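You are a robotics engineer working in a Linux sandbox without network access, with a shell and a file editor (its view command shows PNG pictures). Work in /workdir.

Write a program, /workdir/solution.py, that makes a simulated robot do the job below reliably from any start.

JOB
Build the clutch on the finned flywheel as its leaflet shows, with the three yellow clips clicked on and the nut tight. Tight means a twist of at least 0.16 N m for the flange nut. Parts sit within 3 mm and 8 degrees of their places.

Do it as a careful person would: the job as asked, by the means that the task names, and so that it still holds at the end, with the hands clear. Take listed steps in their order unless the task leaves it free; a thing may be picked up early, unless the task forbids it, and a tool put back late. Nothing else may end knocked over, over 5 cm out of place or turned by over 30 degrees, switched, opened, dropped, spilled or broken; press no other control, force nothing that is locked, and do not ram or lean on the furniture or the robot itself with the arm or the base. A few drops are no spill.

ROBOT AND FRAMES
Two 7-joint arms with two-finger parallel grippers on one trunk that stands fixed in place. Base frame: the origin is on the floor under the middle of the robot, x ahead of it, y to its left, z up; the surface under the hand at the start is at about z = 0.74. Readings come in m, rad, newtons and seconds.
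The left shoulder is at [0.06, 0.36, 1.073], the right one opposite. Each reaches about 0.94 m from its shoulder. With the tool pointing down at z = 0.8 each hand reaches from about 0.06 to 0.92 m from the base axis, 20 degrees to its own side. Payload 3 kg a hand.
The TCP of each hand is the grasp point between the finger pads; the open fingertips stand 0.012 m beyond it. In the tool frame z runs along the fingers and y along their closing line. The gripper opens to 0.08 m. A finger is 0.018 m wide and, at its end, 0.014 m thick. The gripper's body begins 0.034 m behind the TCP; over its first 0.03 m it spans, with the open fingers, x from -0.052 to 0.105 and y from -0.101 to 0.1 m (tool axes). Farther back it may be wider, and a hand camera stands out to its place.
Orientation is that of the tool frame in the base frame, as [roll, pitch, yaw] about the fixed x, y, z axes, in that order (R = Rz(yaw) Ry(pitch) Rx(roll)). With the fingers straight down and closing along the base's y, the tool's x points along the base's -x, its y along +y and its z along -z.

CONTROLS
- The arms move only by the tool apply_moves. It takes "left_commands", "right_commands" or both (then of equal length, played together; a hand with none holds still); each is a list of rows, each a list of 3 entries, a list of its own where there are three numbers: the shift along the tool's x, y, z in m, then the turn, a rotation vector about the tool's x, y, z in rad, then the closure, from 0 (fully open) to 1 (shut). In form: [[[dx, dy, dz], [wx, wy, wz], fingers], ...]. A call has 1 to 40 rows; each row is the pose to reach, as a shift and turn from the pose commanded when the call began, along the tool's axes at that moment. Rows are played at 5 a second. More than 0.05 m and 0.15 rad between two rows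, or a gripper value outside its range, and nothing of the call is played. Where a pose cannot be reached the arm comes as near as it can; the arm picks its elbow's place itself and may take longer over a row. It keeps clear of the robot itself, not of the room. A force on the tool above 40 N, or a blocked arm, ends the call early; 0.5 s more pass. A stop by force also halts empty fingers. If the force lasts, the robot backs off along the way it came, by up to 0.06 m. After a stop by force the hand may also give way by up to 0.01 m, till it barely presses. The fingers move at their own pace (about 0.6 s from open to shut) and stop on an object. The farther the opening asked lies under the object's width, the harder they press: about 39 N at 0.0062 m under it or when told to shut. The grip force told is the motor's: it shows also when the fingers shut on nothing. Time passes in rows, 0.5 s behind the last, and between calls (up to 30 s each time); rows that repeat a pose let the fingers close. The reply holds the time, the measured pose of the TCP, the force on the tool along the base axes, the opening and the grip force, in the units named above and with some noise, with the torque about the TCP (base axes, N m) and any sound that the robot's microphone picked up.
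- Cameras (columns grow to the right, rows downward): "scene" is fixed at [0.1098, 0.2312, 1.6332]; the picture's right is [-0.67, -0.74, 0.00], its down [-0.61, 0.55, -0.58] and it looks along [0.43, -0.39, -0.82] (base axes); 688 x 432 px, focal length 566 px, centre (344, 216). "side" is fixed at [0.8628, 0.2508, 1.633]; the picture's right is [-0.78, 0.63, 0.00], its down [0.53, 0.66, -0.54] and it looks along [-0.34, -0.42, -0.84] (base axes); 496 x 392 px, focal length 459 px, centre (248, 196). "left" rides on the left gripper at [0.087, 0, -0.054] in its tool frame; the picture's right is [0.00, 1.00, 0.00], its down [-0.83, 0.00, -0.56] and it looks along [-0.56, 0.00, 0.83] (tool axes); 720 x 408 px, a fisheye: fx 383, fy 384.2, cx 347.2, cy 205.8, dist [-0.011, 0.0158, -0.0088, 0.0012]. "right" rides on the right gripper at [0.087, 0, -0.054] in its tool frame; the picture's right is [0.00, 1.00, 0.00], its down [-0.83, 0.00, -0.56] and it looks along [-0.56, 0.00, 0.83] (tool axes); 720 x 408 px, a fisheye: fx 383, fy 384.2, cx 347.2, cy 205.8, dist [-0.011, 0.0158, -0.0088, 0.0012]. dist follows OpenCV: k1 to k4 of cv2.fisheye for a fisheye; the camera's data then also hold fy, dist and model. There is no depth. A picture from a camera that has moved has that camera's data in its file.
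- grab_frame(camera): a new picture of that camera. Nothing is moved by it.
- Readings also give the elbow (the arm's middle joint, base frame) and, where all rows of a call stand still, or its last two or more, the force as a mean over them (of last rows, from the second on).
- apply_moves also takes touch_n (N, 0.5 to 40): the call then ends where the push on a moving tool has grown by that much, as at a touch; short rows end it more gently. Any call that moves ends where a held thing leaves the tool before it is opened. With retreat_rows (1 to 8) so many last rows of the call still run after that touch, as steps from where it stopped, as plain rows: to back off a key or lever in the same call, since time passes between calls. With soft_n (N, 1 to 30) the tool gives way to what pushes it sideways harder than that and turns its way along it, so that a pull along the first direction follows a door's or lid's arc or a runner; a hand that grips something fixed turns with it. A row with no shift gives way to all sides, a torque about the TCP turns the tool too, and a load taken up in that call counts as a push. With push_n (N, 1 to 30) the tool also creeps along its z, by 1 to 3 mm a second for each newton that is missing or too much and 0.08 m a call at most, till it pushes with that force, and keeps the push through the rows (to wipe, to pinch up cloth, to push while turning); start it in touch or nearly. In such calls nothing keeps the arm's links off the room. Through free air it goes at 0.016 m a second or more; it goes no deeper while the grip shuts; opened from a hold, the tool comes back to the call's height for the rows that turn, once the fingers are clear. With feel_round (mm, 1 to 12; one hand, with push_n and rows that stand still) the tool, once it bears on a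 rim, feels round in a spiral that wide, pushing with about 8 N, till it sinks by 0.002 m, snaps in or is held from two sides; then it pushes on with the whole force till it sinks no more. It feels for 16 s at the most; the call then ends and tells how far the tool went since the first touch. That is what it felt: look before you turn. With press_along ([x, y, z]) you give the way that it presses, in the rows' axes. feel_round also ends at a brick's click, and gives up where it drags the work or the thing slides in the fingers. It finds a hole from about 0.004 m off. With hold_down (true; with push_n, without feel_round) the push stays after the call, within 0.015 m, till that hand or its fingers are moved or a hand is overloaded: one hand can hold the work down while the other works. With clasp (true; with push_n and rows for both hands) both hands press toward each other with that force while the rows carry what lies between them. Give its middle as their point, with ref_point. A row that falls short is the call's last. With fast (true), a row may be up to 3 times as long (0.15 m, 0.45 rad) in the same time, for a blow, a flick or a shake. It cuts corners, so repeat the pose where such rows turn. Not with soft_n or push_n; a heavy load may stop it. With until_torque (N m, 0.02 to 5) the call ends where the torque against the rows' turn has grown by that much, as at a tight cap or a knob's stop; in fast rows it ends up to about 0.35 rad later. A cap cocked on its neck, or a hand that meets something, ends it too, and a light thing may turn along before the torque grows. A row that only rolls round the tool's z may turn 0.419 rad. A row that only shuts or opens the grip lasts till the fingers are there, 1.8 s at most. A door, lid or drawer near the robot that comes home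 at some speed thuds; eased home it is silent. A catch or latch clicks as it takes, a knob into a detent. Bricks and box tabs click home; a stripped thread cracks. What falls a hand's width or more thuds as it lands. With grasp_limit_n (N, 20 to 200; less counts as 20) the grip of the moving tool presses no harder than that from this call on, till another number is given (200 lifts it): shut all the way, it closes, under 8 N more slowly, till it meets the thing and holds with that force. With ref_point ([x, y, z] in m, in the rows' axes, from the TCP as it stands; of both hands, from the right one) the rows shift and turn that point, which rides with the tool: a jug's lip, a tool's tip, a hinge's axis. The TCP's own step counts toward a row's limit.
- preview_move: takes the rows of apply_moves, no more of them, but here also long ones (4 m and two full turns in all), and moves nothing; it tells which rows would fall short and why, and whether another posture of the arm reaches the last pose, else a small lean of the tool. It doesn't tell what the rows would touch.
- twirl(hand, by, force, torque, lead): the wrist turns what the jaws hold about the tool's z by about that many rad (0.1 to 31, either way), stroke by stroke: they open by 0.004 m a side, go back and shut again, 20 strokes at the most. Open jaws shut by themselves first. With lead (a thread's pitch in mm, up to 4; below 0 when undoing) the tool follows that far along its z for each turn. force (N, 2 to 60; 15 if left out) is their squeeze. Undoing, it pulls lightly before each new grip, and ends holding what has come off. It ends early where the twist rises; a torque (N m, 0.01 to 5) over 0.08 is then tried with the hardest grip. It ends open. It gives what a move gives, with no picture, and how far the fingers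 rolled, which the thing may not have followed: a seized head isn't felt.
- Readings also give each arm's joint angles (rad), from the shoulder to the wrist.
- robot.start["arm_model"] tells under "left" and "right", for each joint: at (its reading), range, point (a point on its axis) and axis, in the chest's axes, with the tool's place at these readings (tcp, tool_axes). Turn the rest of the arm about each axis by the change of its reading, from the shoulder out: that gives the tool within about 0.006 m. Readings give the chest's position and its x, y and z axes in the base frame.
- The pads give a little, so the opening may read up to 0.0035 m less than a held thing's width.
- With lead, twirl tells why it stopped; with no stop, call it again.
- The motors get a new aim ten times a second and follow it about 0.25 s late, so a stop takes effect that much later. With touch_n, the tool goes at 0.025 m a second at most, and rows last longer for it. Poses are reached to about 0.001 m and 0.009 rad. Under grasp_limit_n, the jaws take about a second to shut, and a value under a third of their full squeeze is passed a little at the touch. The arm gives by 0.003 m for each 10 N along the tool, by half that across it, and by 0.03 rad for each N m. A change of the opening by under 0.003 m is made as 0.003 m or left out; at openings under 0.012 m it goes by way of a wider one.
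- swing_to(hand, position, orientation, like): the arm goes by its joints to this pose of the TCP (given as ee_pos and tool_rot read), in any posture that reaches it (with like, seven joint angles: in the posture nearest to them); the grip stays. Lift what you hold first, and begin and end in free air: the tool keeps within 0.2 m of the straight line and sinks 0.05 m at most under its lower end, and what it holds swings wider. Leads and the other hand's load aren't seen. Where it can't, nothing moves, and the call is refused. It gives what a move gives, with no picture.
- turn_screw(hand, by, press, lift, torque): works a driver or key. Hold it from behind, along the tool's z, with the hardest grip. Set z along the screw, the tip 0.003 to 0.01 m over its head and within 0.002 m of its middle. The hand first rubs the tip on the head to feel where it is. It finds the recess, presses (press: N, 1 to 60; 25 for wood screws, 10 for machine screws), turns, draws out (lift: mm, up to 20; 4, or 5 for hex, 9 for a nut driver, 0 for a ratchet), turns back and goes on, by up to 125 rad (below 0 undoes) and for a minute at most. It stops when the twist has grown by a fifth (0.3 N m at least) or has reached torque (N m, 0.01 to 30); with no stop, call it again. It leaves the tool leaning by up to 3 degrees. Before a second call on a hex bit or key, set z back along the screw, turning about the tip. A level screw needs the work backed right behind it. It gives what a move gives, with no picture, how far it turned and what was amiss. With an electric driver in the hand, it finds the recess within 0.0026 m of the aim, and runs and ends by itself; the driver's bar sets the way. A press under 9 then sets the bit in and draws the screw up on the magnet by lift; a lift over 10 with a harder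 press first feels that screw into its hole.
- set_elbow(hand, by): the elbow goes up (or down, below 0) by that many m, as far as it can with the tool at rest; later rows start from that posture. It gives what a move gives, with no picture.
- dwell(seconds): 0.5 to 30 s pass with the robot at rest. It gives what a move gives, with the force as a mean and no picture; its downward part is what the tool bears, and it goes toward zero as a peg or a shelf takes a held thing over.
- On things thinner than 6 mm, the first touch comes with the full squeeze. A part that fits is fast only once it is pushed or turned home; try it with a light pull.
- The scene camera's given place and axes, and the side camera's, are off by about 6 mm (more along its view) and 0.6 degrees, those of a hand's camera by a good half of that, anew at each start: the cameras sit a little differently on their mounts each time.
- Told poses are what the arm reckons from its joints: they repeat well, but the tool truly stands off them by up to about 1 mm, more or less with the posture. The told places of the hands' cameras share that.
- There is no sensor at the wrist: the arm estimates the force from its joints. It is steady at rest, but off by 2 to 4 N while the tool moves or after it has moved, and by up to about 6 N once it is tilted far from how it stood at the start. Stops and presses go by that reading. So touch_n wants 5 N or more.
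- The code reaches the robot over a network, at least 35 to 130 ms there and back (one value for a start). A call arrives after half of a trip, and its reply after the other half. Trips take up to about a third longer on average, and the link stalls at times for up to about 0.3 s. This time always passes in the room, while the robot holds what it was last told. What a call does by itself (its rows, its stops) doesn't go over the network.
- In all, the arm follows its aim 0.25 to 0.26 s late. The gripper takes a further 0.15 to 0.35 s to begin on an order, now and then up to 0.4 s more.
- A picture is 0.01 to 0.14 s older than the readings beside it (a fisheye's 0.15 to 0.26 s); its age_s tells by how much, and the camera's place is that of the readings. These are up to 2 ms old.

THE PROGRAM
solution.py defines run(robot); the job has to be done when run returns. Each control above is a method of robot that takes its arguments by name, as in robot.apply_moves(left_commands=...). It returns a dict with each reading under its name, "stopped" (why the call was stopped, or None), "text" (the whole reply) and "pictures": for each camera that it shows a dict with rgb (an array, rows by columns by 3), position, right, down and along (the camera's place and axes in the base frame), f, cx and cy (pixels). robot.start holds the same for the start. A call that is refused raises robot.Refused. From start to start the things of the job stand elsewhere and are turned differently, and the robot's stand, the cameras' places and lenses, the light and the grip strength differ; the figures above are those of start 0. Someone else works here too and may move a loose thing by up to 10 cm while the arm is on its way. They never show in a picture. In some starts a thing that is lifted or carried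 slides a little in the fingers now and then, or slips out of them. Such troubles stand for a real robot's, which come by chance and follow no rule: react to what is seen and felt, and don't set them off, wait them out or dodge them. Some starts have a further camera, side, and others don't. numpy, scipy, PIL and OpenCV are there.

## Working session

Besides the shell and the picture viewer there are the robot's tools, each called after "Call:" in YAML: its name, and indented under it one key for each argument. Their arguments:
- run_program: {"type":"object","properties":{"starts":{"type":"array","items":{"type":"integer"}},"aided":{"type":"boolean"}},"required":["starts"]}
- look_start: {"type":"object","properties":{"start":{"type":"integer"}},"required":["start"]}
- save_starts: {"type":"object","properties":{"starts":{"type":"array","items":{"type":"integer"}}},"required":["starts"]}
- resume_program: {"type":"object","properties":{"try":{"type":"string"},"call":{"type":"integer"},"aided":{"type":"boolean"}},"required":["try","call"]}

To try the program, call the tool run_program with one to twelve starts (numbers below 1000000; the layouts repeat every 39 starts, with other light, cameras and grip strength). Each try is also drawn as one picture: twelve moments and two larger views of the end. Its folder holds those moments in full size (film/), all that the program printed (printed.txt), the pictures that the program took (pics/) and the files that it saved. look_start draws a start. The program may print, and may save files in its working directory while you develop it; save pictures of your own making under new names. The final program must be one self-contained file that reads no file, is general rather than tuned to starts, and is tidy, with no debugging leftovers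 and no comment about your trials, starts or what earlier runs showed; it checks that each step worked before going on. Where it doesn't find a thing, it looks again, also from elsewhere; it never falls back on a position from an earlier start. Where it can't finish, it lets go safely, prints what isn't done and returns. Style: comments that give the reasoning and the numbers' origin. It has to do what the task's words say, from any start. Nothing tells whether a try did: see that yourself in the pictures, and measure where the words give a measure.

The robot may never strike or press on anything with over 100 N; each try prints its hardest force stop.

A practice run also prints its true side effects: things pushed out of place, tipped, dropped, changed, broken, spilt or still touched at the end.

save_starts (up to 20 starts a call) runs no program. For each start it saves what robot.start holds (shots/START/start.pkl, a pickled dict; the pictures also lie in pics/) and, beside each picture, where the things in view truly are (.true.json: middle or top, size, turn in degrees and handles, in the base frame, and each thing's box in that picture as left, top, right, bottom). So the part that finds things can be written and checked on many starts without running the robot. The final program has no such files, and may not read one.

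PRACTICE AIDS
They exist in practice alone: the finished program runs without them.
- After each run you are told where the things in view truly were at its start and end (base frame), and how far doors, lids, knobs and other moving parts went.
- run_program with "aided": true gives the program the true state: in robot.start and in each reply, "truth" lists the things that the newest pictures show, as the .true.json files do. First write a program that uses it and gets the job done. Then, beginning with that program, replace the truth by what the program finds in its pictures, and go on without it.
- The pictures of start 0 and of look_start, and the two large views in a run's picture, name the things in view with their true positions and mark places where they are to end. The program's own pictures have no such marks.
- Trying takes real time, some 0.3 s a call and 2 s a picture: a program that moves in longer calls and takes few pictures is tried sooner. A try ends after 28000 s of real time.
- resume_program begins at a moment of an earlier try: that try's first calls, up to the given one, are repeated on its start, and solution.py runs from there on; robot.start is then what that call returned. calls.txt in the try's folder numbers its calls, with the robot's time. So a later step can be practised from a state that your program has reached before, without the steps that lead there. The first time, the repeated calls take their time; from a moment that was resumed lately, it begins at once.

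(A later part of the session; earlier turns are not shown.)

```bash
cd /workdir && cat src/70_job.py
```

```text
# ---------------------------------------------------------------------------
# Handling
# ---------------------------------------------------------------------------

class Load:
    """A part in the fingers. held is its pose in the tool frame as last seen, as_taken the same when it was gripped."""

    def __init__(self, part, grip, held):
        self.part, self.grip, self.held, self.width = part, grip, held, grip.hand.opening
        self.as_taken = held
        self.yaw = None         # the tool's yaw over its seat, once that is chosen

    def hang(self, lean):
        """How far the part, the fingertips, or (with 3 mm to spare) the gripper's body reach below the TCP."""
        gripper = np.array([(-9, 0, 12), (9, 0, 12), (-55, 0, -32)]) * MM
        points = np.vstack([Part(self.part.shape, self.held).rims(), gripper])
        return -(points @ tool_axes(0.0, lean)[2]).min()

    def tcp_for(self, place, yaw, lean=0.0, point=(0, 0, 0)):
        """Where the TCP has to be for this point of the part to be at that place."""
        return place - tool_axes(yaw, lean) @ self.held(point)


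def back_to(height, pos, yaw, lean):
    """The point at this height on the tool's axis."""
    axis = tool_axes(yaw, lean)[:, 2]
    return pos + axis * (height - pos[2]) / axis[2]


class Handler:
    """Looks for parts, takes them, carries them and puts them down."""

    def __init__(self, robot):
        self.hands = [Hand(robot, side) for side in ("left", "right")]
        self.bench = Bench()
        self.attempt = None         # the grip that is being tried, as in Bench.mishaps
        self.last_held = self.hands[0].pos      # where a hand last had a part: a fallen one is sought there first

    def free_height(self, hand):
        """The TCP's height at which the fingers and their load pass 16 mm over the stud, or a nut on its tip."""
        top = STUD_TOP + NUT_TOP * self.bench.count_seated(DRUM)
        return self.bench.level + (top + 16) * MM + (hand.load.hang(hand.lean) if hand.load else TIP)

    def go(self, hand, pos, yaw=None, lean=None, **options):
        """A straight move that has to arrive."""
        # After a push the hand stands off the pose that it was sent to, which a second move takes out.
        if hand.move(pos, yaw, lean, **options) and np.linalg.norm(hand.pos - pos) > 3 * MM:
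            hand.move(pos, **options)
        self.check(hand, pos)

    def check(self, hand, pos):
        """Poses are reached to about 1 mm, and 20 N would push the hand 6 mm off."""
        self.check_load(hand)
        if hand.stopped or np.linalg.norm(hand.pos - pos) > 6 * MM:
            raise Trouble(f"the {hand.side} hand did not get where it was sent")

    def check_load(self, hand):
        """Jaws that have closed by more than their pads can give have lost their load."""
        if hand.load:
            self.last_held = hand.pos
        if hand.load and hand.opening < hand.load.width - 3.5 * MM:
            name, hand.load = hand.load.part.shape.name, None
            raise Trouble(f"the {name} has left the fingers")

    def rise(self, hand, height=None):
        height = height or self.free_height(hand)
        if hand.pos[2] < height - 3 * MM:
            self.go(hand, back_to(height, hand.pos, hand.yaw, hand.lean))

    def route(self, hand, end):
        """Stances that lead to this one, and whether they leave enough room.

        Where turning on the way would be tight, the hand turns upright on the spot: at either end
        of the way, or at a hub in front of its shoulder, well off the wall.
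        """
        hub = np.append(hand.shoulder[:2] + (0.45, -0.2 * hand.out), max(hand.pos[2], end[0][2]))
        routes = [[end]] + [[(at, np.clip(yaw, *hand.yaw_range(at)), 0.0) for yaw in (hand.yaw, end[1])] + [end]
                            for at in (hand.pos, end[0], hub)]

        def room(tool):
            """To the sides, and to what lies on the table, which the free height clears by some 20 mm."""
            return min(hand.room(self.bench.fixtures, tool, hand.opening), tool.pos[2] - self.free_height(hand) + 0.02)

        def least_room(route):
            postures = [hand.joints] + [hand.posture(*stance) for stance in route]
            return (min(room(hand.chain(joints)[0]) for leg in zip(postures, postures[1:])
                        for joints in np.linspace(*leg, 2 + int(abs(leg[1] - leg[0]).max() / 0.1)))
                    - max(hand.stretch(*stance) > REACH for stance in route))

        # No route has more room than its ends.
        enough = min(0.015, room(hand.pose) - 2 * MM, room(tool_pose(*end)) - 2 * MM)
        route = next((route for route in routes if least_room(route) >= enough), None)
        return route or max(routes, key=least_room), bool(route)

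    def travel(self, hand, pos, yaw, lean=0.0):
        """Go up, across and, if pos is lower than the free height, stop above it."""
        end = (back_to(max(self.free_height(hand), pos[2]), pos, yaw, lean), yaw, lean)
        # A swing that untwists the arm sags by up to 40 mm, so it may have to begin higher.
        for lift in (0, 0.04, 0.08):
            self.rise(hand, self.free_height(hand) + lift)
            route, roomy = self.route(hand, end)
            if roomy:
                break
        for stance in route:
            if np.linalg.norm(stance[0] - hand.pos) > 2 * MM or hand.turn_to(*stance[1:]) > 0.03:
                hand.swing(*stance)
                self.check(hand, stance[0])

    def carry(self, hand, pos, yaw, lean=0.0):
        """Take the load to above pos on the low way. False, with no move made, if there is none."""
        way = low_way(self.bench, hand, pos, yaw, lean)
        if way:
            if way[0][0][2] > hand.pos[2] + 2 * MM:
                self.go(hand, way[0][0], pace=0.012)
            hand.follow(way[1:])
            self.check(hand, way[-1][0])
        return bool(way)

    def park(self, hand):
        """High up in front of its own shoulder, a hand is out of the other's way and of its pictures."""
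        pos = np.array([0.38, 0.36 * hand.out, self.bench.level + 0.31])
        if np.linalg.norm(hand.pos - pos) > 0.02:
            self.travel(hand, pos, 0.0)

    def use(self, hand):
        """Only one hand is over the table at a time."""
        for other in self.hands:
            if other is not hand:
                self.park(other)

    def survey(self, again=False):
        """Picture the whole table from 0.25 m up, in three rows, and find everything anew.

        The rows cover what the hands can reach, with each place in several pictures. To look again,
        rows are added in between and farther out, as far as the last survey showed room for them.
        """
        bench, views = self.bench, []
        for hand, rows, extra in zip(self.hands, ((0.17,), (-0.35, -0.09)), ((0.04, 0.3), (-0.44, -0.22))):
            self.use(hand)
            hand.set_jaws(WIDE)
            mine, xs = [], [0.37, 0.51, 0.64, 0.77]
            for y in sorted(rows + extra * again):
                for x in xs:
                    pos = np.array([x + 0.05 * (y in extra), y, bench.level + 0.25])
                    if y in rows or (hand.stretch(pos, 0.0) < REACH
                                     and hand.room(bench.fixtures, tool_pose(pos, 0.0), WIDE) > 0.015):
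                        self.travel(hand, pos, 0.0)
                        mine.append(hand.look())
                xs.reverse()
            if hand.wood is None:       # most of what these pictures show is the table
                find_pads(hand, mine[0])
                hand.wood = np.median(np.vstack([view.chroma[view.clear > 0] for view in mine]), axis=0) @ (1, 1j)
            views += mine
        bench.take_in(views)

    def look_at_shims(self):
        """Picture the shims closely from two sides, which tells how each lies. The rack is found by them."""
        bench = self.bench
        shims = sorted((part for part in bench.loose if part.shape is SHIM), key=lambda part: part.middle[1])
        while shims:
            centre = np.append(shims[len(shims) // 2].middle[:2], bench.level)
            # The right hand has just ended the survey, so it is preferred.
            hand = min(self.hands, key=lambda h: apart(h.shoulder, centre) - 0.1 * (h.side == "right"))
            self.use(hand)
            yaw, views = bearing(centre - hand.shoulder), []
            for aside in (0.035, -0.035):
                self.travel(hand, centre + 0.13 * UP + aside * heading(yaw + np.pi / 2), yaw)
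                views.append(hand.look())
            bench.rack = bench.rack or find_rack(views, centre)
            # These pictures take in a whole rack from its middle.
            for shim in [shim for shim in shims if apart(shim.middle, centre) < 0.075]:
                shims.remove(shim)
                shim.pose = bench.find_rest(views, shim)

    def locate(self, view, part, least=0.5):
        """Measure an upright part that should be within 15 mm of where it was seen last. False if it is not there."""
        shape, starts = part.shape, [part.pose]
        for _, pose in search(view, shape, part.middle, 0.015, max(0.4 * MM, shape.radius / 70), 2):
            if shape.period:
                starts.append(Pose.flat(pose.pos, part.yaw + wrap(pose.yaw - part.yaw, shape.period)))
            else:
                starts.append(Pose(pose.pos, part.pose.axes))
        if part is self.bench.flywheel:
            starts += [turn_to_match([view], shape, start) for start in starts]
        pose = likeliest([view], shape, [fit([view], shape, start, on_table(shape)) for start in starts])
        if not believed(view, shape, pose, least):
            return False
        part.pose = stand_clip([view], pose.pos) if shape is CLIP else pose
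        return True

    def locate_flywheel(self, view):
        """Measure it anew, wherever within 15 mm it stands and however it is turned."""
        flywheel = self.bench.flywheel
        # The drum hides much of the flywheel, and is then the better mark.
        drum = Part(DRUM, Pose(flywheel.middle + DRUM_SEAT * MM * UP))
        if self.bench.count_seated(BUSH) and self.locate(view, drum):
            flywheel.pose.pos[:2] = drum.middle[:2]
        if not self.locate(view, flywheel):
            raise Trouble("the flywheel is not where it was")

    def study(self, place, shapes, but=None):
        """Picture a place from three sides. Returns a part of one of these shapes that lies there, or None."""
        bench, place = self.bench, np.append(place[:2], self.bench.level)
        hand = max(self.hands, key=lambda h: len(viewpoints(bench, h, place)) - apart(h.shoulder, place))
        stances = viewpoints(bench, hand, place)
        if not stances:
            return None
        self.use(hand)
        hand.set_jaws(WIDE)
        views, others = [], [other for other in bench.parts() if other not in (but, bench.rack)]
        for stance in stances:
            self.travel(hand, *stance)
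            views.append(hand.look())
            for other in others:
                other.hide_in(views[-1])
        spots = odd_spots(views, place, 0.07, MM, others)[:2]
        spots += [place] * all(apart(place, spot) > 4 * MM for spot in spots)
        part, merit = max((find_any_way(views, shape, spot) for shape in shapes for spot in spots),
                          key=lambda found: found[1])
        # The right shape scores 0.6 or more, a wrong one under 0.4.
        return part if merit > 0.5 else None

    def find_again(self, part):
        """A part that is not seen upright where it was may have fallen over there."""
        found = self.study(part.middle, [part.shape], part)
        if not found:
            self.bench.ghosts.append((part.shape, part.middle))
            raise Trouble(f"the {part.shape.name} is not where it was")
        part.pose, axis = found.pose, found.pose.axes[:, 2]
        # The ends of a lying clip look alike. If it was put down lying, it still points the same way.
        if part.shape is CLIP and abs(axis[2]) < 0.5 and axis @ part.axis < 0:
            part.pose = part.pose @ CLIP_FLIPPED

    def find_fallen(self):
        """Study up to six places where something unknown lies, for as long as a part is missing."""
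        bench, studied = self.bench, []
        for spot in sorted(bench.spots, key=lambda spot: apart(spot, self.last_held)):
            shapes = list(filter(bench.missing, KIT))
            if shapes and len(studied) < 6 and all(apart(spot, other) > 0.025 for other in studied):
                studied.append(spot)
                if part := self.study(spot, shapes):
                    bench.add(part)

    def examine(self, part, grip):
        """Hover over a part as for this grip, and measure it and its neighbours."""
        hand = grip.hand
        if part.fallen and not self.bench.racked(part):
            return          # it has just been studied
        self.use(hand)
        self.attempt = (hand, *grip.stance(part)[:2])
        self.travel(hand, *grip.stance(part))
        view = hand.look()
        for other in self.bench.loose:
            if other is not part and apart(other.middle, part.middle) < 0.09:
                pose = fit([view], other.shape, other.pose, on_table(other.shape), (10, 6, 3, 2))
                if match([view], other.shape, pose) > 0.7:
                    other.pose = pose
        if part is self.bench.flywheel:
            self.locate_flywheel(view)
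        # An upright part shows 80 % of its edges or more, a shoe on its back still 60 %.
        elif not self.locate(view, part, 0.7):
            self.find_again(part)

    def take(self, part, grip):
        """Grip a part, see how it sits in the fingers, and lift it by 15 mm."""
        hand, shape, hold = grip.hand, part.shape, grip.hold
        self.use(hand)
        hand.set_jaws(hold.opening)
        pos, yaw, lean = grip.stance(part)
        self.attempt = (hand, pos, yaw)
        if apart(back_to(hand.pos[2], pos, yaw, lean), hand.pos) > 0.01 or hand.turn_to(yaw, lean) > 0.1:
            self.travel(hand, pos, yaw, lean)
        # The last picture is taken with the fingertips still 12 mm or more above the part.
        low = max(part.rims()[:, 2].max() + 0.012 + TIP, pos[2] + 0.03)
        self.go(hand, back_to(low, pos, yaw, lean), yaw, lean)
        view = hand.look()
        part.pose = fit([view], shape, part.pose, on_table(shape))
        if match([view], shape, part.pose) < 0.4:
            raise Trouble(f"the {shape.name} is not where it was")
        pos, yaw, lean = grip.stance(part)
        self.go(hand, back_to(low - 0.008, pos, yaw, lean), yaw, lean)
        # A touch counts from 5 N, above the estimate's own error of 4 N; where none is expected, from 8 N.
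        if hold.feel:
            self.go(hand, back_to(pos[2] + 3 * MM, pos, yaw, lean), pace=0.004, touch_n=8)
            if hand.move(pos - 4 * MM * UP, pace=0.0006, touch_n=5):
                raise Trouble(f"the fingertips did not touch down beside the {shape.name}")
< truncated lines 289-533 >
...e + (DISC.radius + 0.025) * heading(toward)
            if (np.linalg.norm(bench.bare - landing, axis=1).min() > 0.02
                    or min(hand.room(obstacles, pose, grip.hold.width) for pose in poses[::3]) < 5 * MM
                    or np.linalg.norm(hand.wrist(poses[-1]) - hand.shoulder) > REACH
                    or not hand.can_follow(hand.posture(*grip.stance(flywheel)), poses)):
                return np.inf
            return (cost + abs(wrap(toward - flywheel.yaw - 1.7, TURN / 3))
                    + 100 * max(0.04 - np.linalg.norm((obstacles - landing)[:, :2], axis=1).min(), 0)
                    + sum(2 + 2 * np.cos(toward - earlier) for earlier in self.tipped))

        plans = [(cost, grip, grip.stance(flywheel)[1] + side)
                 for cost, grip in grips(bench, flywheel, [hand], [0.0]) for side in (np.pi / 2, -np.pi / 2)]
        rated = [(rate(*plan), *plan[1:]) for plan in plans]
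        cost, grip, toward = min(rated, key=lambda plan: plan[0], default=[np.inf] * 3)
        if cost == np.inf:
            return self.fetch(flywheel, self.staging(), self.suits_flywheel)
        self.take(flywheel, grip)
        self.tipped.append(toward)
        poses = path(grip, toward)
        self.go(hand, poses[0].pos + 2 * MM * UP, pace=0.005)
        hand.pass_through(poses + poses[-1:] * 4 + poses[::-1])
        self.check(hand, poses[0].pos)
        self.release(hand, grip.hold.opening)

    def measure_flywheel(self, view):
        """It stands loose, and each part that goes on may shift it by a millimetre or two."""
        flywheel, shape = self.bench.flywheel, self.bench.flywheel.shape
        start = Pose.flat(np.append(flywheel.middle[:2], self.bench.level), flywheel.yaw)
        flywheel.pose = fit([view], shape, start, spread(2, 0.2, 0, 0.03), (8, 5, 3, 2, 2))
        if match([view], shape, flywheel.pose) < 0.45:
            self.locate_flywheel(view)
            if self.worker.load and abs(wrap(flywheel.yaw - start.yaw)) > 0.15:
                raise Trouble("the flywheel has been turned")

    def aim(self, seat):
        """The TCP's place with the load on its seat, its place with the load 3 mm over the pin or stud, and the yaw."""
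        load, target = self.worker.load, self.bench.flywheel.pose @ seat
        shape, yaw = load.part.shape, load.yaw
        if shape is SHOE:       # it turns a little as the jaws close, and has to meet two pins
            yaw += wrap(target.yaw - (Pose(axes=tool_axes(yaw)) @ load.held).yaw)
        goal = load.tcp_for(target.pos, yaw)
        top = PIVOT_TOP if shape in (SHIM, SHOE, CLIP) else STUD_TOP
        return goal, np.append(goal[:2], self.bench.level + (top + 3) * MM + load.hang(0.0)), yaw

    def bring_over(self, seat):
        """Carry the load to beside the flywheel, see there whether it has slid, and go in to above its seat."""
        bench, hand = self.bench, self.worker
        shape, centre = hand.load.part.shape, bench.flywheel.middle
        middle = (bench.flywheel.pose @ seat)(shape.middle)
        outward = heading(bearing((middle if shape in (SHIM, SHOE, CLIP) else hand.pos) - centre))
        _, above, yaw = self.aim(seat)
        beside = self.carry(hand, above + (beside_flywheel(shape) - apart(middle, centre)) * outward + 2 * MM * UP, yaw)
        bench.pending = (shape, seat)       # should it slip out from here on, it may well land on its seat
        if beside:
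            view = hand.look()
            self.measure_load(hand, view)
            if shape is not DRUM:       # which may hide it from here
                self.measure_flywheel(view)
            _, above, yaw = self.aim(seat)
            self.rise(hand, above[2] + 4 * MM)
            self.go(hand, np.append(above[:2], hand.pos[2]), yaw, pace=0.012)
        else:
            self.travel(hand, above, yaw)

    def line_up(self, seat):
        """Bring the load exactly over the pin or stud that it goes onto. Returns the TCP's place once it is seated.

        Part and flywheel are measured in the same picture, so that what is left of the camera's error cancels.
        """
        hand = self.worker
        self.rise(hand, self.aim(seat)[1][2])
        for _ in range(4):
            view = hand.look()
            self.measure_load(hand, view)
            self.measure_flywheel(view)
            goal, above, yaw = self.aim(seat)
            # Only a picture from just above the pin counts. 0.012 rad is 0.35 mm at a shoe's guide pin.
            low = hand.pos[2] < above[2] + 6 * MM
            if low and apart(goal, hand.pos) < 0.4 * MM and abs(yaw - hand.yaw) < 0.012:
                break
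            if not low or apart(goal, hand.pos) > 1.5 * MM or abs(yaw - hand.yaw) > 0.008:
                self.go(hand, np.append(goal[:2], max(hand.pos[2], above[2])), yaw)
            if not low:
                self.go(hand, above, pace=0.005, touch_n=8)
            hand.settle(above)
        return goal

    def lower(self, pos, pace=0.002, touch_n=6):
        """Go down to pos till something is felt; returns by how much the hand stays above it."""
        self.worker.move(np.append(self.worker.pos[:2], pos[2]), pace=pace, touch_n=touch_n)
        self.check_load(self.worker)
        return self.worker.pos[2] - pos[2]

    def drop_shim(self, goal):
        # The fingertips stop 2 mm over the guide pins; the shim falls the rest of the way down its pivot.
        self.lower((self.bench.level + 33 * MM + TIP) * UP)
        return self.worker.pos[2] - goal[2] < (PIVOT_TOP - DISC_TOP - 1.5) * MM

    def lower_shoe(self, goal):
        # 2.5 mm above its seat the gripper's body is still 3 mm clear of the stud.
        # The pivot's chamfer guides it the last half millimetre, which takes some 6 N.
        short = self.lower(goal + 2.5 * MM * UP, touch_n=13)
        if short > 1.5 * MM:
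            self.worker.ease()
        # A fingertip that meets the next shoe stops it 5 mm short, but on both its pins; the guide pin's tip, 7 mm.
        return short < 5.8 * MM

    def click_clip(self, goal):
        hand = self.worker
        # It meets its pin 3.5 mm above the seat, and snaps on at 25 N or less.
        if self.lower(goal, 0.001, 5) > 5 * MM:
            return False
        for force in (27, 30):
            if not hand.snapped:
                hand.press(force, 14)
                hand.ease()
        return True

    def lower_bush(self, goal):
        hand = self.worker
        # The shaft's shoulder would stop it 30 mm above its seat. Once past that, it may be a push fit.
        if self.lower(goal, 0.003, 10) > 26 * MM:
            return False
        hand.press(20, 10)
        hand.ease()
        return True

    def lower_drum(self, goal):
        hand = self.worker
        # Its bore meets the bush 18 mm above the seat, and may be a push fit on it.
        if self.lower(goal, 0.003) > 21 * MM:
            return False
        hand.press(28, 16)
        hand.ease()
        return True

    def start_nut(self, goal):
        # The stud's tip enters it by 3 mm before the thread begins, 7.5 mm above the seat.
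        if self.lower(goal, 0.001, 5) > 9.5 * MM:
            return False
        self.worker.roll(STROKE, LEAD * STROKE)
        return True

    def find_on_seat(self, shape, seat, yaw=None):
        """The pose, on the flywheel, of a part that is on its seat or up to 18 mm above it; else None.

        yaw is the turn of a nut or drum, if that is known.
        """
        view, flywheel = self.worker.look(), self.bench.flywheel
        self.measure_flywheel(view)
        behind, poses = (assembly(self.bench.seated), flywheel.pose), []
        for height in np.arange(0, 19, 2) * MM:
            pose = flywheel.pose @ seat.nudged(np.r_[height * UP, 0, 0, 0])
            if shape in (DRUM, NUT):
                pose = turn_to_match([view], shape, pose) if yaw is None else Pose.flat(pose.pos, yaw)
            poses.append(fit([view], shape, pose, spread(0.3, 2, 0.02, 0.05 * bool(shape.period)), behind=behind))
        pose = likeliest([view], shape, poses, behind)
        if believed(view, shape, pose, 0.6, behind):
            return flywheel.pose.inverse() @ pose

    def make_sure(self, shape, seat):
        """See that the part is home, else bring it home; then note it there."""
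        bench, hand = self.bench, self.worker
        self.use(hand)
        # A clip that has not clicked stands only 2 mm proud. Unless it was heard to snap, it is pushed once more.
        unsure = shape is CLIP and not hand.snapped
        for attempt in range(4):        # each further look is from another side
            yaw = hand.mid_yaw(bench.flywheel.middle) + STROKE / 2 if shape is NUT else hand.yaw
            if attempt:
                yaw += 0.7 * np.sign(hand.mid_yaw(bench.flywheel.middle) - yaw)
            self.travel(hand, bench.flywheel.middle + 0.11 * UP + 0.015 * heading(yaw), yaw)
            found = self.find_on_seat(shape, seat)
            if not found and attempt:
                bench.note(pending=None)
                if shape is NUT:
                    self.clear_stud()
                return False
            if not found:
                continue
            if shape is NUT:
                found = self.screw_down(found, seat)
            # A shim that hangs on its pin is taken down by the shoe. The others get half of the 8 degrees allowed,
            # and 2 mm of the 3, as a height is measured to a millimetre.
            if shape in (SHIM, NUT) or found.pos[2] - seat.pos[2] < 2 * MM and found.tilt < 0.07 and not unsure:
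                bench.note(seated=(shape, Pose.flat(np.append(found.pos[:2], seat.pos[2]), found.yaw)))
                self.moves = 0
                return True
            self.push_home(shape, found)
            unsure = False
        raise Trouble(f"the {shape.name} does not go home")

    def push_home(self, shape, found):
        """Push with the fingertips on a part that stands proud of its seat."""
        bench, hand = self.bench, self.worker
        # Where the fingertips go, and how far apart: on the drum's web and the bush's shoulder, else shut on top.
        point, opening = {DRUM: ((0, 0, DRUM_WEB), 40), BUSH: ((0, 0, BUSH_FLANGE), 23), CLIP: ((0, 0, CLIP_TOP), 0),
                          SHOE: ((*27 * heading(0.7)[:2], SHOE_TOP), 0)}[shape]
        tips = (bench.flywheel.pose @ found)(np.array(point) * MM)
        yaw = bearing(bench.flywheel.middle - tips) if shape in (CLIP, SHOE) else hand.yaw + np.pi / 2
        hand.set_jaws(opening * MM)
        self.travel(hand, tips, hand.wound(yaw, tips))
        self.lower(tips + TIP * UP, 0.004)
        hand.press(28 if shape in (CLIP, DRUM) else 15, 14)
        hand.ease()
        self.release(hand, 30 * MM + opening * MM)

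    def clear_stud(self):
        """A nut that is not seen square on the stud may sit cocked on its tip. If the jaws meet it, take it off."""
        hand, nut = self.worker, Part(NUT, Pose(self.bench.flywheel.middle + (STUD_TOP - 5) * MM * UP))
        grip = Grip(hand, Hold((0, 0, 3), [], 44, 19), hand.mid_yaw(nut.middle) - STROKE / 2, 0.0, 0.0)
        pos, yaw, _ = grip.stance(nut)
        hand.set_jaws(grip.hold.opening)
        self.travel(hand, pos, yaw)
        self.lower(pos, 0.004)
        hand.set_jaws(0.0)
        if hand.opening < 14 * MM:      # the bare stud
            return self.release(hand, grip.hold.opening)
        hand.roll(-STROKE, -LEAD * STROKE)
        hand.load = Load(nut, grip, hand.pose.inverse() @ nut.pose)
        hand.load.width = min(hand.opening, 19 * MM)        # it may yet turn its flats to the jaws
        raise Trouble("the nut sat cocked on the stud")

    def screw_down(self, nut, seat):
        """Turn the nut stroke by stroke till it is tight. Poses are on the flywheel."""
        bench, hand = self.bench, self.worker
        hand.set_jaws(30 * MM)
        idle = []
        for _ in range(18):         # its 7.5 mm take 9 strokes
            top_yaw, there = hand.mid_yaw(bench.flywheel.middle) + STROKE / 2, bench.flywheel.pose @ nut
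            yaw = top_yaw + wrap(there.yaw + np.pi / 2 - top_yaw, TURN / 6)
            self.go(hand, there.pos + (5 * MM + TIP) * UP, yaw, pace=0.005)
            self.grip_nut()
            idle.append(hand.torque[2])
            if nut.pos[2] - seat.pos[2] > 2.5 * MM:     # a stroke is 0.83 mm, so this one cannot bring it home
                hand.roll(STROKE, LEAD * STROKE)
            elif self.pull_tight(np.median(idle)):
                self.release(hand, 30 * MM)
                return nut
            hand.set_jaws(30 * MM)
            hand.roll(np.round((hand.yaw - top_yaw) / (TURN / 6)) * TURN / 6)
            nut = self.find_on_seat(NUT, seat, hand.yaw + np.pi / 2)
            if not nut:
                raise Trouble("the nut is not to be seen on the stud")
        raise Trouble("the nut does not get tight")

    def grip_nut(self):
        """Shut the jaws on the flats. Off them, their width tells how far to turn, but not which way."""
        hand = self.worker
        for way in (1, -1, 1, -1):
            hand.set_jaws(0.0)
            width = hand.opening + 0.5 * MM         # what the pads give
            if 17 * MM < width < 19.7 * MM:
                return
            hand.set_jaws(30 * MM)
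            hand.roll(way * (TURN / 12 - np.arccos(min(width / (22 * MM), 1))))     # the corners are 22 mm apart
        raise Trouble("the jaws do not meet the nut's flats")

    def pull_tight(self, idle):
        """One more stroke; True if it took enough twist. idle is what the torque reads with no load.

        The flywheel stands loose and turns along at 0.1 N m. Pushed onto the table with
        15 N it holds about 0.4 N m, and its slipping then keeps the thread from harm.
        """
        hand = self.worker
        hand.roll(STROKE - 0.3, step=0.13, wait=6, push_n=15, until_torque=0.3)
        # After a long stroke the reading is off by up to 0.2 N m, after a short and slow one by 0.06.
        hand.roll(0.2, step=0.03, wait=6, push_n=15)
        twist = hand.torque[2] - idle
        hand.roll(-0.01)
        hand.ease()
        return twist > TIGHT + 0.08     # with that error to spare


def run(robot):
    """Build the clutch, or say what is not done; either way end with the hands empty and clear."""
    job = Job(robot)
    try:
        job.build()
        print("The clutch is built.")
    except (Trouble, robot.Refused) as trouble:
        job.let_go()
        missing = [f"{len(seats) - job.bench.count_seated(shape)} x {shape.name}"
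                   for shape, seats in SEATS.items() if job.bench.count_seated(shape) < len(seats)]
        print(f"Given up, as {trouble}. Not done: {', '.join(missing)}.")
    for hand in job.hands:
        try:
            job.park(hand)
        except (Trouble, robot.Refused) as trouble:
            print(f"While drawing back: {trouble}.")
```

```bash
cd /workdir && sed -n 285,536p src/70_job.py
```

```text
        if hold.feel:
            self.go(hand, back_to(pos[2] + 3 * MM, pos, yaw, lean), pace=0.004, touch_n=8)
            if hand.move(pos - 4 * MM * UP, pace=0.0006, touch_n=5):
                raise Trouble(f"the fingertips did not touch down beside the {shape.name}")
        else:
            self.go(hand, pos, pace=0.004, touch_n=8)
        hand.set_jaws(0.0)
        # The pads give by up to 3.5 mm. On a fallen part they may miss its flange, which is 8 mm wider than the rest.
        if not max(hold.width - (10 if part.fallen else 4) * MM, hold.width / 2) < hand.opening < hold.width + 3 * MM:
            raise Trouble(f"the jaws closed to {hand.opening / MM:.1f} mm on the {shape.name}")
        held = hand.pose.inverse() @ part.pose
        held.pos[1] -= (hand.pose.inverse()(Pose.flat(part.pose.pos, part.yaw)(hold.point)))[1]   # the jaws centre it
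        view = hand.look()
        held = view.tool.inverse() @ refit(view, shape, view.tool @ held, on_table(shape), heading(yaw))
        hand.load, self.attempt = Load(part, grip, held), None
        self.go(hand, back_to(hand.pos[2] + 0.015, hand.pos, hand.yaw, lean), pace=0.005)

    def measure_load(self, hand, view):
        """See whether the load still sits as it was taken.

        One camera cannot tell how far along its line of sight a part is; that was known only while the part lay
        on the table. So it is fitted across that line alone, and once it has slid it has to be taken anew.
        """
        load, shape = hand.load, hand.load.part.shape
        start = view.tool @ load.as_taken
        sight = start(shape.middle + shape.height / 2 * UP) - view.camera.pos
        across = np.cross(sight, view.tool.axes[:, 1]) / np.linalg.norm(sight)
        doubt = spread(0, 0, 0.02, 0.03 * bool(shape.period))
        doubt[:3, :2] = np.c_[across, 0.5 * view.tool.axes[:, 1]] * MM
        pose = refit(view, shape, start, doubt, across)
        load.held = view.tool.inverse() @ pose
        # A part that sits still is found within 0.3 mm, with 60 % of its edges or more.
        if (match([view], shape, pose) < 0.45 or pose.tilt > 0.12
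                or np.linalg.norm(pose(shape.middle) - start(shape.middle)) > 0.7 * MM):
            raise Slid(f"the {shape.name} has slid in the fingers")
        Part(shape, pose).hide_in(view)

    def put_down(self, hand, near, suits=lambda part: True):
        """Set the load on the bare table, at a place and turn that suit what is to follow."""
        load, lean = hand.load, hand.load.grip.last_lean
        part, shape = load.part, load.part.shape
        obstacles, opening, hang = self.bench.obstacles(part), load.grip.hold.opening, load.hang(lean)
        for place in free_places(self.bench, part, near)[:1500:3]:      # neighbouring places are much alike
            tries = []
            for yaw in ALL_ROUND[::2]:
                yaw = hand.wound(yaw, place)
                pos = np.append(load.tcp_for(place, yaw, lean, shape.middle)[:2], place[2] + hang)
                tries.append((effort(hand, obstacles, pos, yaw, lean, opening), pos, yaw))
            for cost, pos, yaw in sorted(tries, key=lambda t: t[0])[:3]:
                turned = (tool_pose(pos, yaw, lean) @ load.held).yaw if shape.period else 0.0
                part.pose = Pose.flat(place, turned) @ Pose(-shape.middle)
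                if cost < np.inf and suits(part) and hand.reaches(pos, yaw, lean):
                    if not self.carry(hand, pos, yaw, lean):
                        self.travel(hand, pos, yaw, lean)
                        self.go(hand, back_to(pos[2] + 0.02, pos, yaw, lean), pace=0.015)
                    hand.move(pos - 0.5 * MM * UP, pace=0.003, touch_n=6)
                    self.check_load(hand)
                    part.axis = (hand.pose @ load.held).axes[:, 2]
                    self.release(hand, opening)
                    return
        raise Trouble(f"there is no free place for the {shape.name}")

    def release(self, hand, opening):
        """Open the jaws and draw them back along the fingers."""
        hand.set_jaws(opening)
        hand.load = None
        self.rise(hand)


# ---------------------------------------------------------------------------
# The job
# ---------------------------------------------------------------------------

STROKE = 4 * TURN / 6           # four flats of the nut, well within the last joint's range
LEAD = 1.25 * MM / TURN         # the M8 stud's thread, per rad
TIGHT = 0.16                    # N m, as asked
SLOPE = 0.85                    # the tilt at which a loose part slides, even at a friction of 1
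PATIENCE = 20                   # setbacks after which the job is given up


class Job(Handler):
    """Puts the parts onto the flywheel. The worker is the hand that does so."""

    def __init__(self, robot):
        super().__init__(robot)
        self.worker, self.calibrated = None, []
        self.moves = 0              # how often a part was moved since the last one was seated
        self.tipped = []            # the yaws toward which the flywheel has been tipped

    def build(self):
        """The leaflet's order: shims, shoes, clips, bush, drum, nut."""
        setbacks, ready = 0, False
        for shape, seats in SEATS.items():
            while self.bench.count_seated(shape) < len(seats):
                try:
                    if not ready:
                        self.prepare()
                        ready = True
                    if self.bench.pending:
                        self.make_sure(*self.bench.pending)
                    else:
                        self.mount(shape)
                except Trouble as trouble:
                    setbacks += 1
                    print(f"Setback {setbacks}: {trouble}.")
                    if setbacks >= PATIENCE:
                        raise
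                    self.bench.mishaps += [self.attempt] * bool(self.attempt)
                    self.let_go()
                    ready, self.attempt = False, None

    def let_go(self):
        """Put down what is held and draw the hands back."""
        for hand in self.hands:
            for _ in range(2):
                try:
                    if hand.load:
                        self.bench.note(pending=None)
                        self.put_down(hand, self.staging())
                except Trouble as trouble:
                    print(f"While putting down: {trouble}.")
            if hand.load:       # then it is set on whatever is below it
                hand.move(np.append(hand.pos[:2], self.bench.level + TIP), pace=0.005, touch_n=6)
                hand.load = None
            if hand.closure == 1:
                hand.set_jaws(hand.opening + 8 * MM)
            if hand.pos[2] < self.free_height(hand) - 3 * MM:
                hand.move(back_to(self.free_height(hand), hand.pos, hand.yaw, hand.lean), pace=0.015)

    def staging(self):
        """A point between the flywheel and the robot's middle, near which parts are put down."""
        return (self.bench.flywheel.middle + (0.5, -0.1 if self.worker is self.hands[1] else 0.1, 0)) / 2

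    def prepare(self):
        """Find everything, see that a hand can work all round the flywheel, and measure that closely."""
        bench = self.bench
        self.survey()
        if any(map(bench.missing, KIT)):
            self.survey(again=True)
        self.look_at_shims()
        self.find_fallen()
        flywheel = bench.flywheel
        by_nearness = sorted(self.hands, key=lambda h: apart(h.shoulder, flywheel.middle) - 0.1 * (h is self.worker))
        able = [hand for hand in by_nearness if can_work(bench, hand, flywheel.middle)]
        self.worker = hand = (able or by_nearness)[0]
        if not able or any(in_the_way(bench, part, self.hands) is flywheel for part in bench.loose):
            self.fetch(flywheel, flywheel.middle, self.suits_flywheel)
        self.use(hand)
        hand.set_jaws(WIDE)
        # A first picture from higher up finds the flywheel. Three more, from all round, calibrate the camera.
        views = []
        for i, turn in enumerate((-0.7,) if hand in self.calibrated else (-0.7, -2.1, 0.7, 2.1)):
            yaw = hand.mid_yaw(flywheel.middle) - hand.out * turn
            self.travel(hand, flywheel.middle + (0.1 + 0.04 * (i == 0)) * UP + 0.015 * heading(yaw), yaw)
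            views.append(hand.look())
            if i == 0:
                self.locate_flywheel(views[0])
        if hand not in self.calibrated:
            flywheel.pose = calibrate(hand, views, flywheel.shape, flywheel.pose)
            if match(views, flywheel.shape, flywheel.pose) < 0.55:
                raise Trouble("the pictures of the flywheel do not agree")
            bench.level = flywheel.pose.pos[2]
            self.calibrated.append(hand)

    def suits_flywheel(self, flywheel):
        """A place that stays good even if the flywheel is set down 10 mm off."""
        return (can_work(self.bench, self.worker, flywheel.middle + (0.01, 0, 0))
                and not any(in_the_way(self.bench, part, self.hands) is flywheel for part in self.bench.loose))

    def fetch(self, part, near, suits):
        """Bring a part to where the working hand can take it upright, with either hand and leaning if need be."""
        for examined in (False, True):      # the closer look may change the choice
            options = grips(self.bench, part, self.hands, LEANS)
            if not options:
                raise Trouble(f"no hand can get at the {part.shape.name}")
            grip = min(options, key=lambda pair: pair[0] + 0.3 * (pair[1].hand is not self.worker))[1]
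            if not examined:
                self.examine(part, grip)
        self.take(part, grip)
        self.put_down(grip.hand, near, suits)

    def mount(self, shape):
        """Get one more part of this kind onto the flywheel, or at least nearer to it."""
        bench, hand = self.bench, self.worker
        parts = [part for part in bench.loose if part.shape is shape]
        hand.snapped = False
        self.moves += 1
        if self.moves % 12 == 0:        # even a part on its head and out of reach takes only half as many
            raise Trouble("moving parts about does not help")
        if bench.missing(shape):
            # It may have fallen onto the flywheel: onto a seat, or else beside one.
            if any(self.make_sure(shape, seat) for seat in free_seats(bench, shape)):
                return
            self.tip_flywheel()
            raise Trouble(f"a {shape.name} was not to be seen on the table")
        part = min(parts, key=lambda p: (not straight_on(bench, p, hand), apart(p.middle, bench.flywheel.middle)))
        plan = straight_on(bench, part, hand)
        if plan:
            self.examine(part, plan[0])
            plan = straight_on(bench, part, hand)
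        if not plan:
            other = in_the_way(bench, part, self.hands)
            if other is bench.flywheel:
                return self.fetch(other, other.middle, self.suits_flywheel)
            if other:
                return self.fetch(other, self.staging(), lambda p: straight_on(bench, p, hand))
            return self.fetch(part, self.staging(), lambda p: straight_on(bench, p, hand))
        grip, seat = plan
        self.take(part, grip)
        try:
            self.put_on(part, seat)
        except Slid as slid:
            print(f"Putting it back, as {slid}.")
            bench.note(pending=None)
            self.put_down(hand, self.staging(), lambda p: straight_on(bench, p, hand))

    def put_on(self, part, seat):
        """Each kind of part has its own way in, which returns False where the part lands on the pin's tip instead."""
        bench, hand, shape = self.bench, self.worker, part.shape
        insert = {SHIM: self.drop_shim, SHOE: self.lower_shoe, CLIP: self.click_clip,
                  BUSH: self.lower_bush, DRUM: self.lower_drum, NUT: self.start_nut}[shape]
        # The yaw is chosen once: so low, a turn to another one would sweep the fingers through the shaft.
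        hand.load.yaw = seat_yaw(bench, shape, seat, hand.load.grip)[1]
        self.bring_over(seat)
        if not any(insert(self.line_up(seat)) for _ in range(2)):
            raise Trouble(f"the {shape.name} would not go on")
        bench.loose.remove(part)
        self.release(hand, hand.opening + 8 * MM)
        bench.note(pending=(shape, seat))
        if not self.make_sure(shape, seat):
            raise Trouble(f"the {shape.name} is not on its seat")

    def tip_flywheel(self):
        """Tip it over its rim, so that what lies loose on it slides off. Seated parts stay on their pins.

        It is tipped along the jaws' closing line; across that line it would only swivel between the pads.
        """
        bench, hand, flywheel = self.bench, self.worker, self.bench.flywheel
        obstacles = bench.obstacles(flywheel)

        def path(grip, toward):
            # The arm gives by 2 mm under the flywheel's weight, which is to rest on the rim.
            rim, hinge = flywheel.middle + DISC.radius * heading(toward), heading(toward + np.pi / 2)
            return [Pose(rim - 2 * MM * UP, spin(angle * hinge)) @ Pose(-rim) @ tool_pose(*grip.stance(flywheel))
                    for angle in np.linspace(0, SLOPE, 13)]

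        def rate(cost, grip, toward):
            # What slides off lands 25 mm beyond the rim. It gets by best where no pivot pin stands.
            poses, landing = path(grip, toward), flywheel.middle + (DISC.radius + 0.025) * heading(toward)
            if (np.linalg.norm(bench.bare - landing, axis=1).min() > 0.02
                    or min(hand.room(obstacles, pose, grip.hold.width) for pose in poses[::3]) < 5 * MM
                    or np.linalg.norm(hand.wrist(poses[-1]) - hand.shoulder) > REACH
```

```bash
cd /workdir && cat src/10_base.py src/40_hand.py
```

```text
"""Builds the clutch on the finned flywheel, in its leaflet's order: shims, shoes, clips, bush, drum, nut.

The pins leave the parts about half a millimetre of play, and the cameras' told places are several millimetres
off. So all seeing is done with the hand cameras, which are first calibrated on the finger pads and the flywheel,
and parts are measured by fitting their known edges to the pictures.

A survey from above finds the kit and maps whatever else stands about. One hand then builds; parts that it cannot
take upright are first brought nearer, or rolled upright, by either hand. Each part is measured on the table, in
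the fingers and over its pin, and is looked for on its seat before the next is taken. A step that fails raises
Trouble: the hands let go, the table is surveyed anew, and the job goes on from what is seated.
"""
import cv2
import numpy as np
from scipy import fft, ndimage, spatial
from scipy.spatial.transform import Rotation

MM = 0.001
TURN = 2 * np.pi
UP = np.array([0.0, 0.0, 1.0])


class Trouble(Exception):
    """A step did not work out; the text says what was seen or felt."""


class Slid(Trouble):
    """A part is still in the fingers, but not as it was taken."""


# ---------------------------------------------------------------------------
# Frames
# ---------------------------------------------------------------------------

def spin(vector):
    """The matrix of a rotation vector."""
    return Rotation.from_rotvec(vector).as_matrix()


def heading(angle):
    """The level unit vector at this angle from the x axis; bearing is its inverse."""
    return np.array([np.cos(angle), np.sin(angle), 0.0])


def bearing(vector):
    return np.arctan2(vector[1], vector[0])


def wrap(angle, period=TURN):
    return (angle + period / 2) % period - period / 2


def apart(a, b):
    """Distance between two points as seen from above."""
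    return np.hypot(a[0] - b[0], a[1] - b[1])


class Pose:
    """A frame's place and axes. Called on points, it takes them from that frame into the outer one."""

    def __init__(self, pos=(0, 0, 0), axes=np.eye(3)):
        self.pos = np.array(pos, float)
        self.axes = axes

    @classmethod
    def flat(cls, pos, yaw=0.0):
        return cls(pos, spin(yaw * UP))

    def __call__(self, points):
        return np.asarray(points, float) @ self.axes.T + self.pos

    def __matmul__(self, other):
        return Pose(self(other.pos), self.axes @ other.axes)

    def inverse(self):
        return Pose(-self.pos @ self.axes, self.axes.T)

    def nudged(self, step):
        """Shifted by step[:3] and turned about its own origin by step[3:]."""
        return Pose(self.pos + step[:3], spin(step[3:]) @ self.axes)

    @property
    def yaw(self):
        return bearing(self.axes[:, 0])

    @property
    def tilt(self):
        return np.arccos(np.clip(self.axes[2, 2], -1, 1))


def tool_axes(yaw, lean=0.0):
    """Fingers down. At yaw 0 the camera is on the robot's side and looks ahead.

    A lean turns the tool about its closing line; above 0 it lowers the camera.
    """
    return spin(yaw * UP) @ spin([0, -lean, 0]) @ np.diag([-1.0, 1.0, -1.0])


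def tool_pose(pos, yaw, lean=0.0):
    """The tool's pose at a stance, which is its position, yaw and lean."""
    return Pose(pos, tool_axes(yaw, lean))


# ---------------------------------------------------------------------------
# The arms
# ---------------------------------------------------------------------------

STILL = ((0, 0, 0), (0, 0, 0))      # a row with no shift and no turn
REACH = 0.695           # shoulder to wrist; the arm is straight at 0.72
FOLDED = 0.225          # and its elbow comes to its stop at 0.215


class Hand:
    """One arm with its gripper and camera. Its yaw is counted on past a full turn, as the last joint is."""

    def __init__(self, robot, side):
        self.robot, self.side = robot, side
        self.out = 1 if side == "left" else -1          # the way along y to its own side
        start = robot.start
        self.model = {k: np.array(v) for k, v in start["arm_model"][side].items()}
        self.chest = Pose(start["chest position"], np.array(start["chest axes"]).T)
        self.shoulder = self.chest(self.model["point"][0])
        self.snapped = False    # set when a snap is heard while this hand works
        self.read(start)
        self.told_mount = self.mount = self.pose.inverse() @ camera_pose(start["pictures"][side])
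        self.yaw, self.lean = bearing(self.pose.axes[:, 1]) - np.pi / 2, 0.0
        self.closure = float(np.clip(1 - self.opening / WIDE, 0, 1))
        self.wood = None        # the table's chroma to this hand's camera
        self.load = None

    def read(self, reply):
        mine = lambda name: np.array(reply[f"{self.side}_{name}"], float)
        self.pose = Pose(mine("ee_pos"), Rotation.from_euler("xyz", mine("tool_rot")).as_matrix())
        self.opening, self.joints = float(mine("opening")), mine("joint angles")
        self.force, self.torque = mine("contact_force"), mine("torque")
        self.stopped = reply["stopped"]
        self.snapped |= any(line.startswith("heard") and "snap" in line for line in reply["text"].splitlines())

    @property
    def pos(self):
        return self.pose.pos

    def look(self):
        """A picture is up to 0.26 s old, so the arm first rests for longer than that."""
        self.read(self.robot.dwell(seconds=0.5))
        return View(self, self.robot.grab_frame(camera=self.side)["pictures"][self.side])

    def play(self, rows, **options):
        """Play rows of (shift, turn) with the jaws as they were last told."""
        rows = [[[float(v) for v in shift], [float(v) for v in turn], self.closure] for shift, turn in rows]
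        self.read(self.robot.apply_moves(**{f"{self.side}_commands": rows}, **options))

    def follow(self, stances, **options):
        """Pass through these stances (position, yaw, lean), one in each row. False if it was stopped."""
        for batch in (stances[i:i + 40] for i in range(0, len(stances), 40)):
            start = self.pose
            # What the tool stands off its nominal attitude is taken out on the way.
            slack = Rotation.from_matrix(tool_axes(self.yaw, self.lean).T @ start.axes).as_rotvec()
            turns = [start.axes.T @ tool_axes(yaw, lean) @ spin(left * slack)
                     for (_, yaw, lean), left in zip(batch, np.linspace(1, 0, len(batch) + 1)[1:])]
            self.play([((stance[0] - start.pos) @ start.axes, Rotation.from_matrix(turn).as_rotvec())
                       for stance, turn in zip(batch, turns)], **options)
            _, self.yaw, self.lean = batch[-1]
            if self.stopped:
                self.take_attitude()
                return False
        return True

    def pass_through(self, poses):
        """The same for any poses of the tool, which has to end in the attitude in which it began."""
        steps = [self.pose.inverse() @ pose for pose in poses]
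        self.play([(step.pos, Rotation.from_matrix(step.axes).as_rotvec()) for step in steps])

    def turn_to(self, yaw, lean):
        """How far the tool has to turn for this attitude."""
        return abs(yaw - self.yaw) + abs(lean - self.lean)

    def shares(self, length, yaw, lean, pace):
        """For each row of a move, the share of it that is then done.

        It eases in and out, with rows up to 1.3 times the mean; so 0.11 rad keeps under the limit of 0.15.
        """
        slack = Rotation.from_matrix(tool_axes(self.yaw, self.lean).T @ self.pose.axes).magnitude()
        angle = self.turn_to(yaw, lean) + slack
        shares = np.linspace(0, 1, 1 + int(np.ceil(max(1, length / pace, angle / 0.11))))
        return shares - 0.3 * np.sin(TURN * shares) / TURN

    def move(self, pos, yaw=None, lean=None, pace=0.02, **options):
        """Go straight to a stance; pace is the mean length of a row. False if it was stopped."""
        start = self.pos, self.yaw, self.lean
        end = pos, self.yaw if yaw is None else yaw, self.lean if lean is None else lean
        return self.follow([[a + share * (b - a) for a, b in zip(start, end)]
                            for share in self.shares(np.linalg.norm(pos - self.pos), *end[1:], pace)[1:]], **options)

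    def roll(self, angle, sink=0.0, step=0.35, wait=0, **options):
        """Turn the upright tool clockwise, as seen from above, and go down by sink meanwhile."""
        shares = np.linspace(0, 1, 2 + int(abs(angle) / step))[1:]
        self.play([STILL] * wait + [((0, 0, s * sink), (0, 0, s * angle)) for s in shares], **options)
        self.take_attitude()

    def take_attitude(self):
        """Take yaw and lean from the readings; a lean within the arm's accuracy counts as none."""
        ahead = bearing(self.pose.axes[:, 1]) - np.pi / 2
        self.yaw = self.wound(ahead, self.pos)
        self.lean = np.round(np.arcsin(self.pose.axes[:, 2] @ heading(ahead)) / 0.05) * 0.05

    def chain(self, joints):
        """The tool's pose at these joint angles, and each joint's axis and a point on it."""
        frame, axes, points = self.chest, [], []
        for turn, axis, point in zip(joints - self.model["at"], self.model["axis"], self.model["point"]):
            axes.append(frame.axes @ axis)
            points.append(frame(point))
            frame = frame @ Pose(point, spin(turn * axis)) @ Pose(-point)
        return frame @ Pose(self.model["tcp"], self.model["tool_axes"].T), np.array(axes), np.array(points)

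    def toward(self, joints, goal, free=1):
        """Joint angles that bring the tool nearer to this pose, by the least motion of the free joints."""
        tool, axes, points = self.chain(joints)
        miss = np.r_[goal.pos - tool.pos, Rotation.from_matrix(goal.axes @ tool.axes.T).as_rotvec()]
        effect = np.c_[np.cross(axes, tool.pos - points), axes].T * free
        return joints + np.clip(np.linalg.lstsq(effect, miss, rcond=0.01)[0], -0.4, 0.4)

    def posture(self, pos, yaw, lean):
        """Joint angles for this stance with the upper arm untwisted, which keeps the elbow on top."""
        ahead, goal = bearing(pos - self.shoulder), tool_pose(pos, yaw, lean)
        # The first guess points the arm at the place, with the elbow bent as for the middle of the table.
        joints = np.array([-self.out * ahead, 0.4, 0, 2.0, 0, 0.75, -self.out * (ahead - yaw)])
        for _ in range(10):
            joints = self.toward(joints, goal, free=(1, 1, 0, 1, 1, 1, 1))
        return np.clip(joints, *self.model["range"].T)

    def can_follow(self, joints, poses):
        """Whether rows through these poses keep the joints off their stops, and the elbow off the wall.

        In rows all joints share a turn of the tool, which swings the elbow by 30 mm for each rad.
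        The wall stands 0.17 m beside the shoulder, and the forearm takes 0.11 m of that.
        """
        def outward(joints):
            return self.out * (self.chain(joints)[2][3, 1] - self.shoulder[1])

        most = max(outward(joints), 0.035) + 5 * MM
        for pose in poses:
            joints = self.toward(joints, pose)
            if outward(joints) > most or (joints != np.clip(joints, *self.model["range"].T)).any():
                return False
        return True

    def swing(self, pos, yaw, lean):
        """Go by the joints. Over many straight moves the elbow would wander, and a wall stands close beside it."""
        try:
            self.read(self.robot.swing_to(
                hand=self.side, position=pos.tolist(), like=self.posture(pos, yaw, lean).tolist(),
                orientation=Rotation.from_matrix(tool_axes(yaw, lean)).as_euler("xyz").tolist()))
        except self.robot.Refused:
            self.move(pos, yaw, lean)
        self.take_attitude()

    def settle(self, pos):
        """Take out the last half millimetre that friction in the joints leaves."""
        for _ in range(2):
            if apart(pos, self.pos) > 0.4 * MM:
                self.move(self.pos + 0.7 * (pos - self.pos))

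    def press(self, force, rows):
        """Push along the fingers with this force, for so many rows of 0.2 s."""
        self.play([STILL] * rows, push_n=force)

    def ease(self):
        """Take a push off again: the arm gives 0.3 mm for each newton."""
        self.play([((0, 0, -0.3 * MM * max(self.force[2], 0)), STILL[1])] * 2)

    def set_jaws(self, opening):
        """The first row lasts till the fingers are there; two more let the grip settle."""
        self.closure = float(np.clip(1 - opening / WIDE, 0, 1))
        self.play([STILL] * 3)
        if self.stopped:        # a fingertip that catches on an edge halts them, and the hand then gives way
            self.play([STILL] * 3)

    def mid_yaw(self, pos):
        """The yaw at which the last joint is in the middle of its range."""
        return bearing(pos - self.shoulder) + self.out * self.model["range"][6].mean()

    def wound(self, yaw, pos):
        """The yaw, give or take whole turns, that lies nearest to that."""
        return self.mid_yaw(pos) + wrap(yaw - self.mid_yaw(pos))

    def yaw_range(self, pos):
        """The yaws that keep the last joint 0.2 rad off its stops."""
        half = np.ptp(self.model["range"][6]) / 2 - 0.2
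        return self.mid_yaw(pos) - half, self.mid_yaw(pos) + half

    def reaches(self, pos, yaw, lean):
        """A slow but full test, for steep leans, at which the wrist's joints come to their stops."""
        return np.linalg.norm(self.chain(self.posture(pos, yaw, lean))[0].pos - pos) < 2 * MM

    def wrist(self, tool):
        """The wrist's centre lies 0.21 m behind the TCP and 0.088 m aside, toward the shoulder."""
        back = tool((0, 0, -0.21))
        aside = (self.shoulder - back) @ tool.axes * (1, 1, 0)
        return back + 0.088 * tool.axes @ aside / np.linalg.norm(aside)

    def stretch(self, pos, yaw, lean=0.0):
        """How far the wrist is from the shoulder; without end if the yaw is out of range or the elbow would fold up."""
        (low, high), arm = self.yaw_range(pos), self.wrist(tool_pose(pos, yaw, lean)) - self.shoulder
        # A wrist that is below the shoulder has to come down past its height.
        if not low <= yaw <= high or np.linalg.norm(arm * (1, 1, arm[2] > 0)) < FOLDED:
            return np.inf
        return np.linalg.norm(arm)

    def room(self, points, tool, opening):
        """How near the hand and wrist come to any of these points, 30 mm counting as ample."""
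        points = points[np.linalg.norm(points - tool((0, 0, -0.15)), axis=1) < 0.25]
        p = tool.inverse()(points) / MM
        p[:, 1] = abs(p[:, 1])
        half = opening / 2 / MM
        # One half of the gripper as boxes in the tool frame, in mm; then the flange behind it and the wrist.
        boxes = [((-9, 0, -6), (9, half + 14, 12)),          # fingers and what they close over
                 ((-11, 0, -34), (11, half + 27, -6)),       # their roots
                 ((-52, 0, -110), (40, 101, -34)),           # body
                 ((40, 0, -64), (105, 35, -34)),             # camera
                 ((40, 0, -110), (125, 35, -64))]
        gaps = [np.linalg.norm(np.maximum(np.maximum(low - p, p - high), 0), axis=1) for low, high in boxes]
        gaps.append(np.hypot(np.maximum(np.hypot(p[:, 0], p[:, 1]) - 65, 0), np.maximum(p[:, 2] + 110, 0)))
        gaps.append(np.linalg.norm(points - self.wrist(tool), axis=1) / MM - 90)
        return np.min(gaps, initial=30) * MM
```

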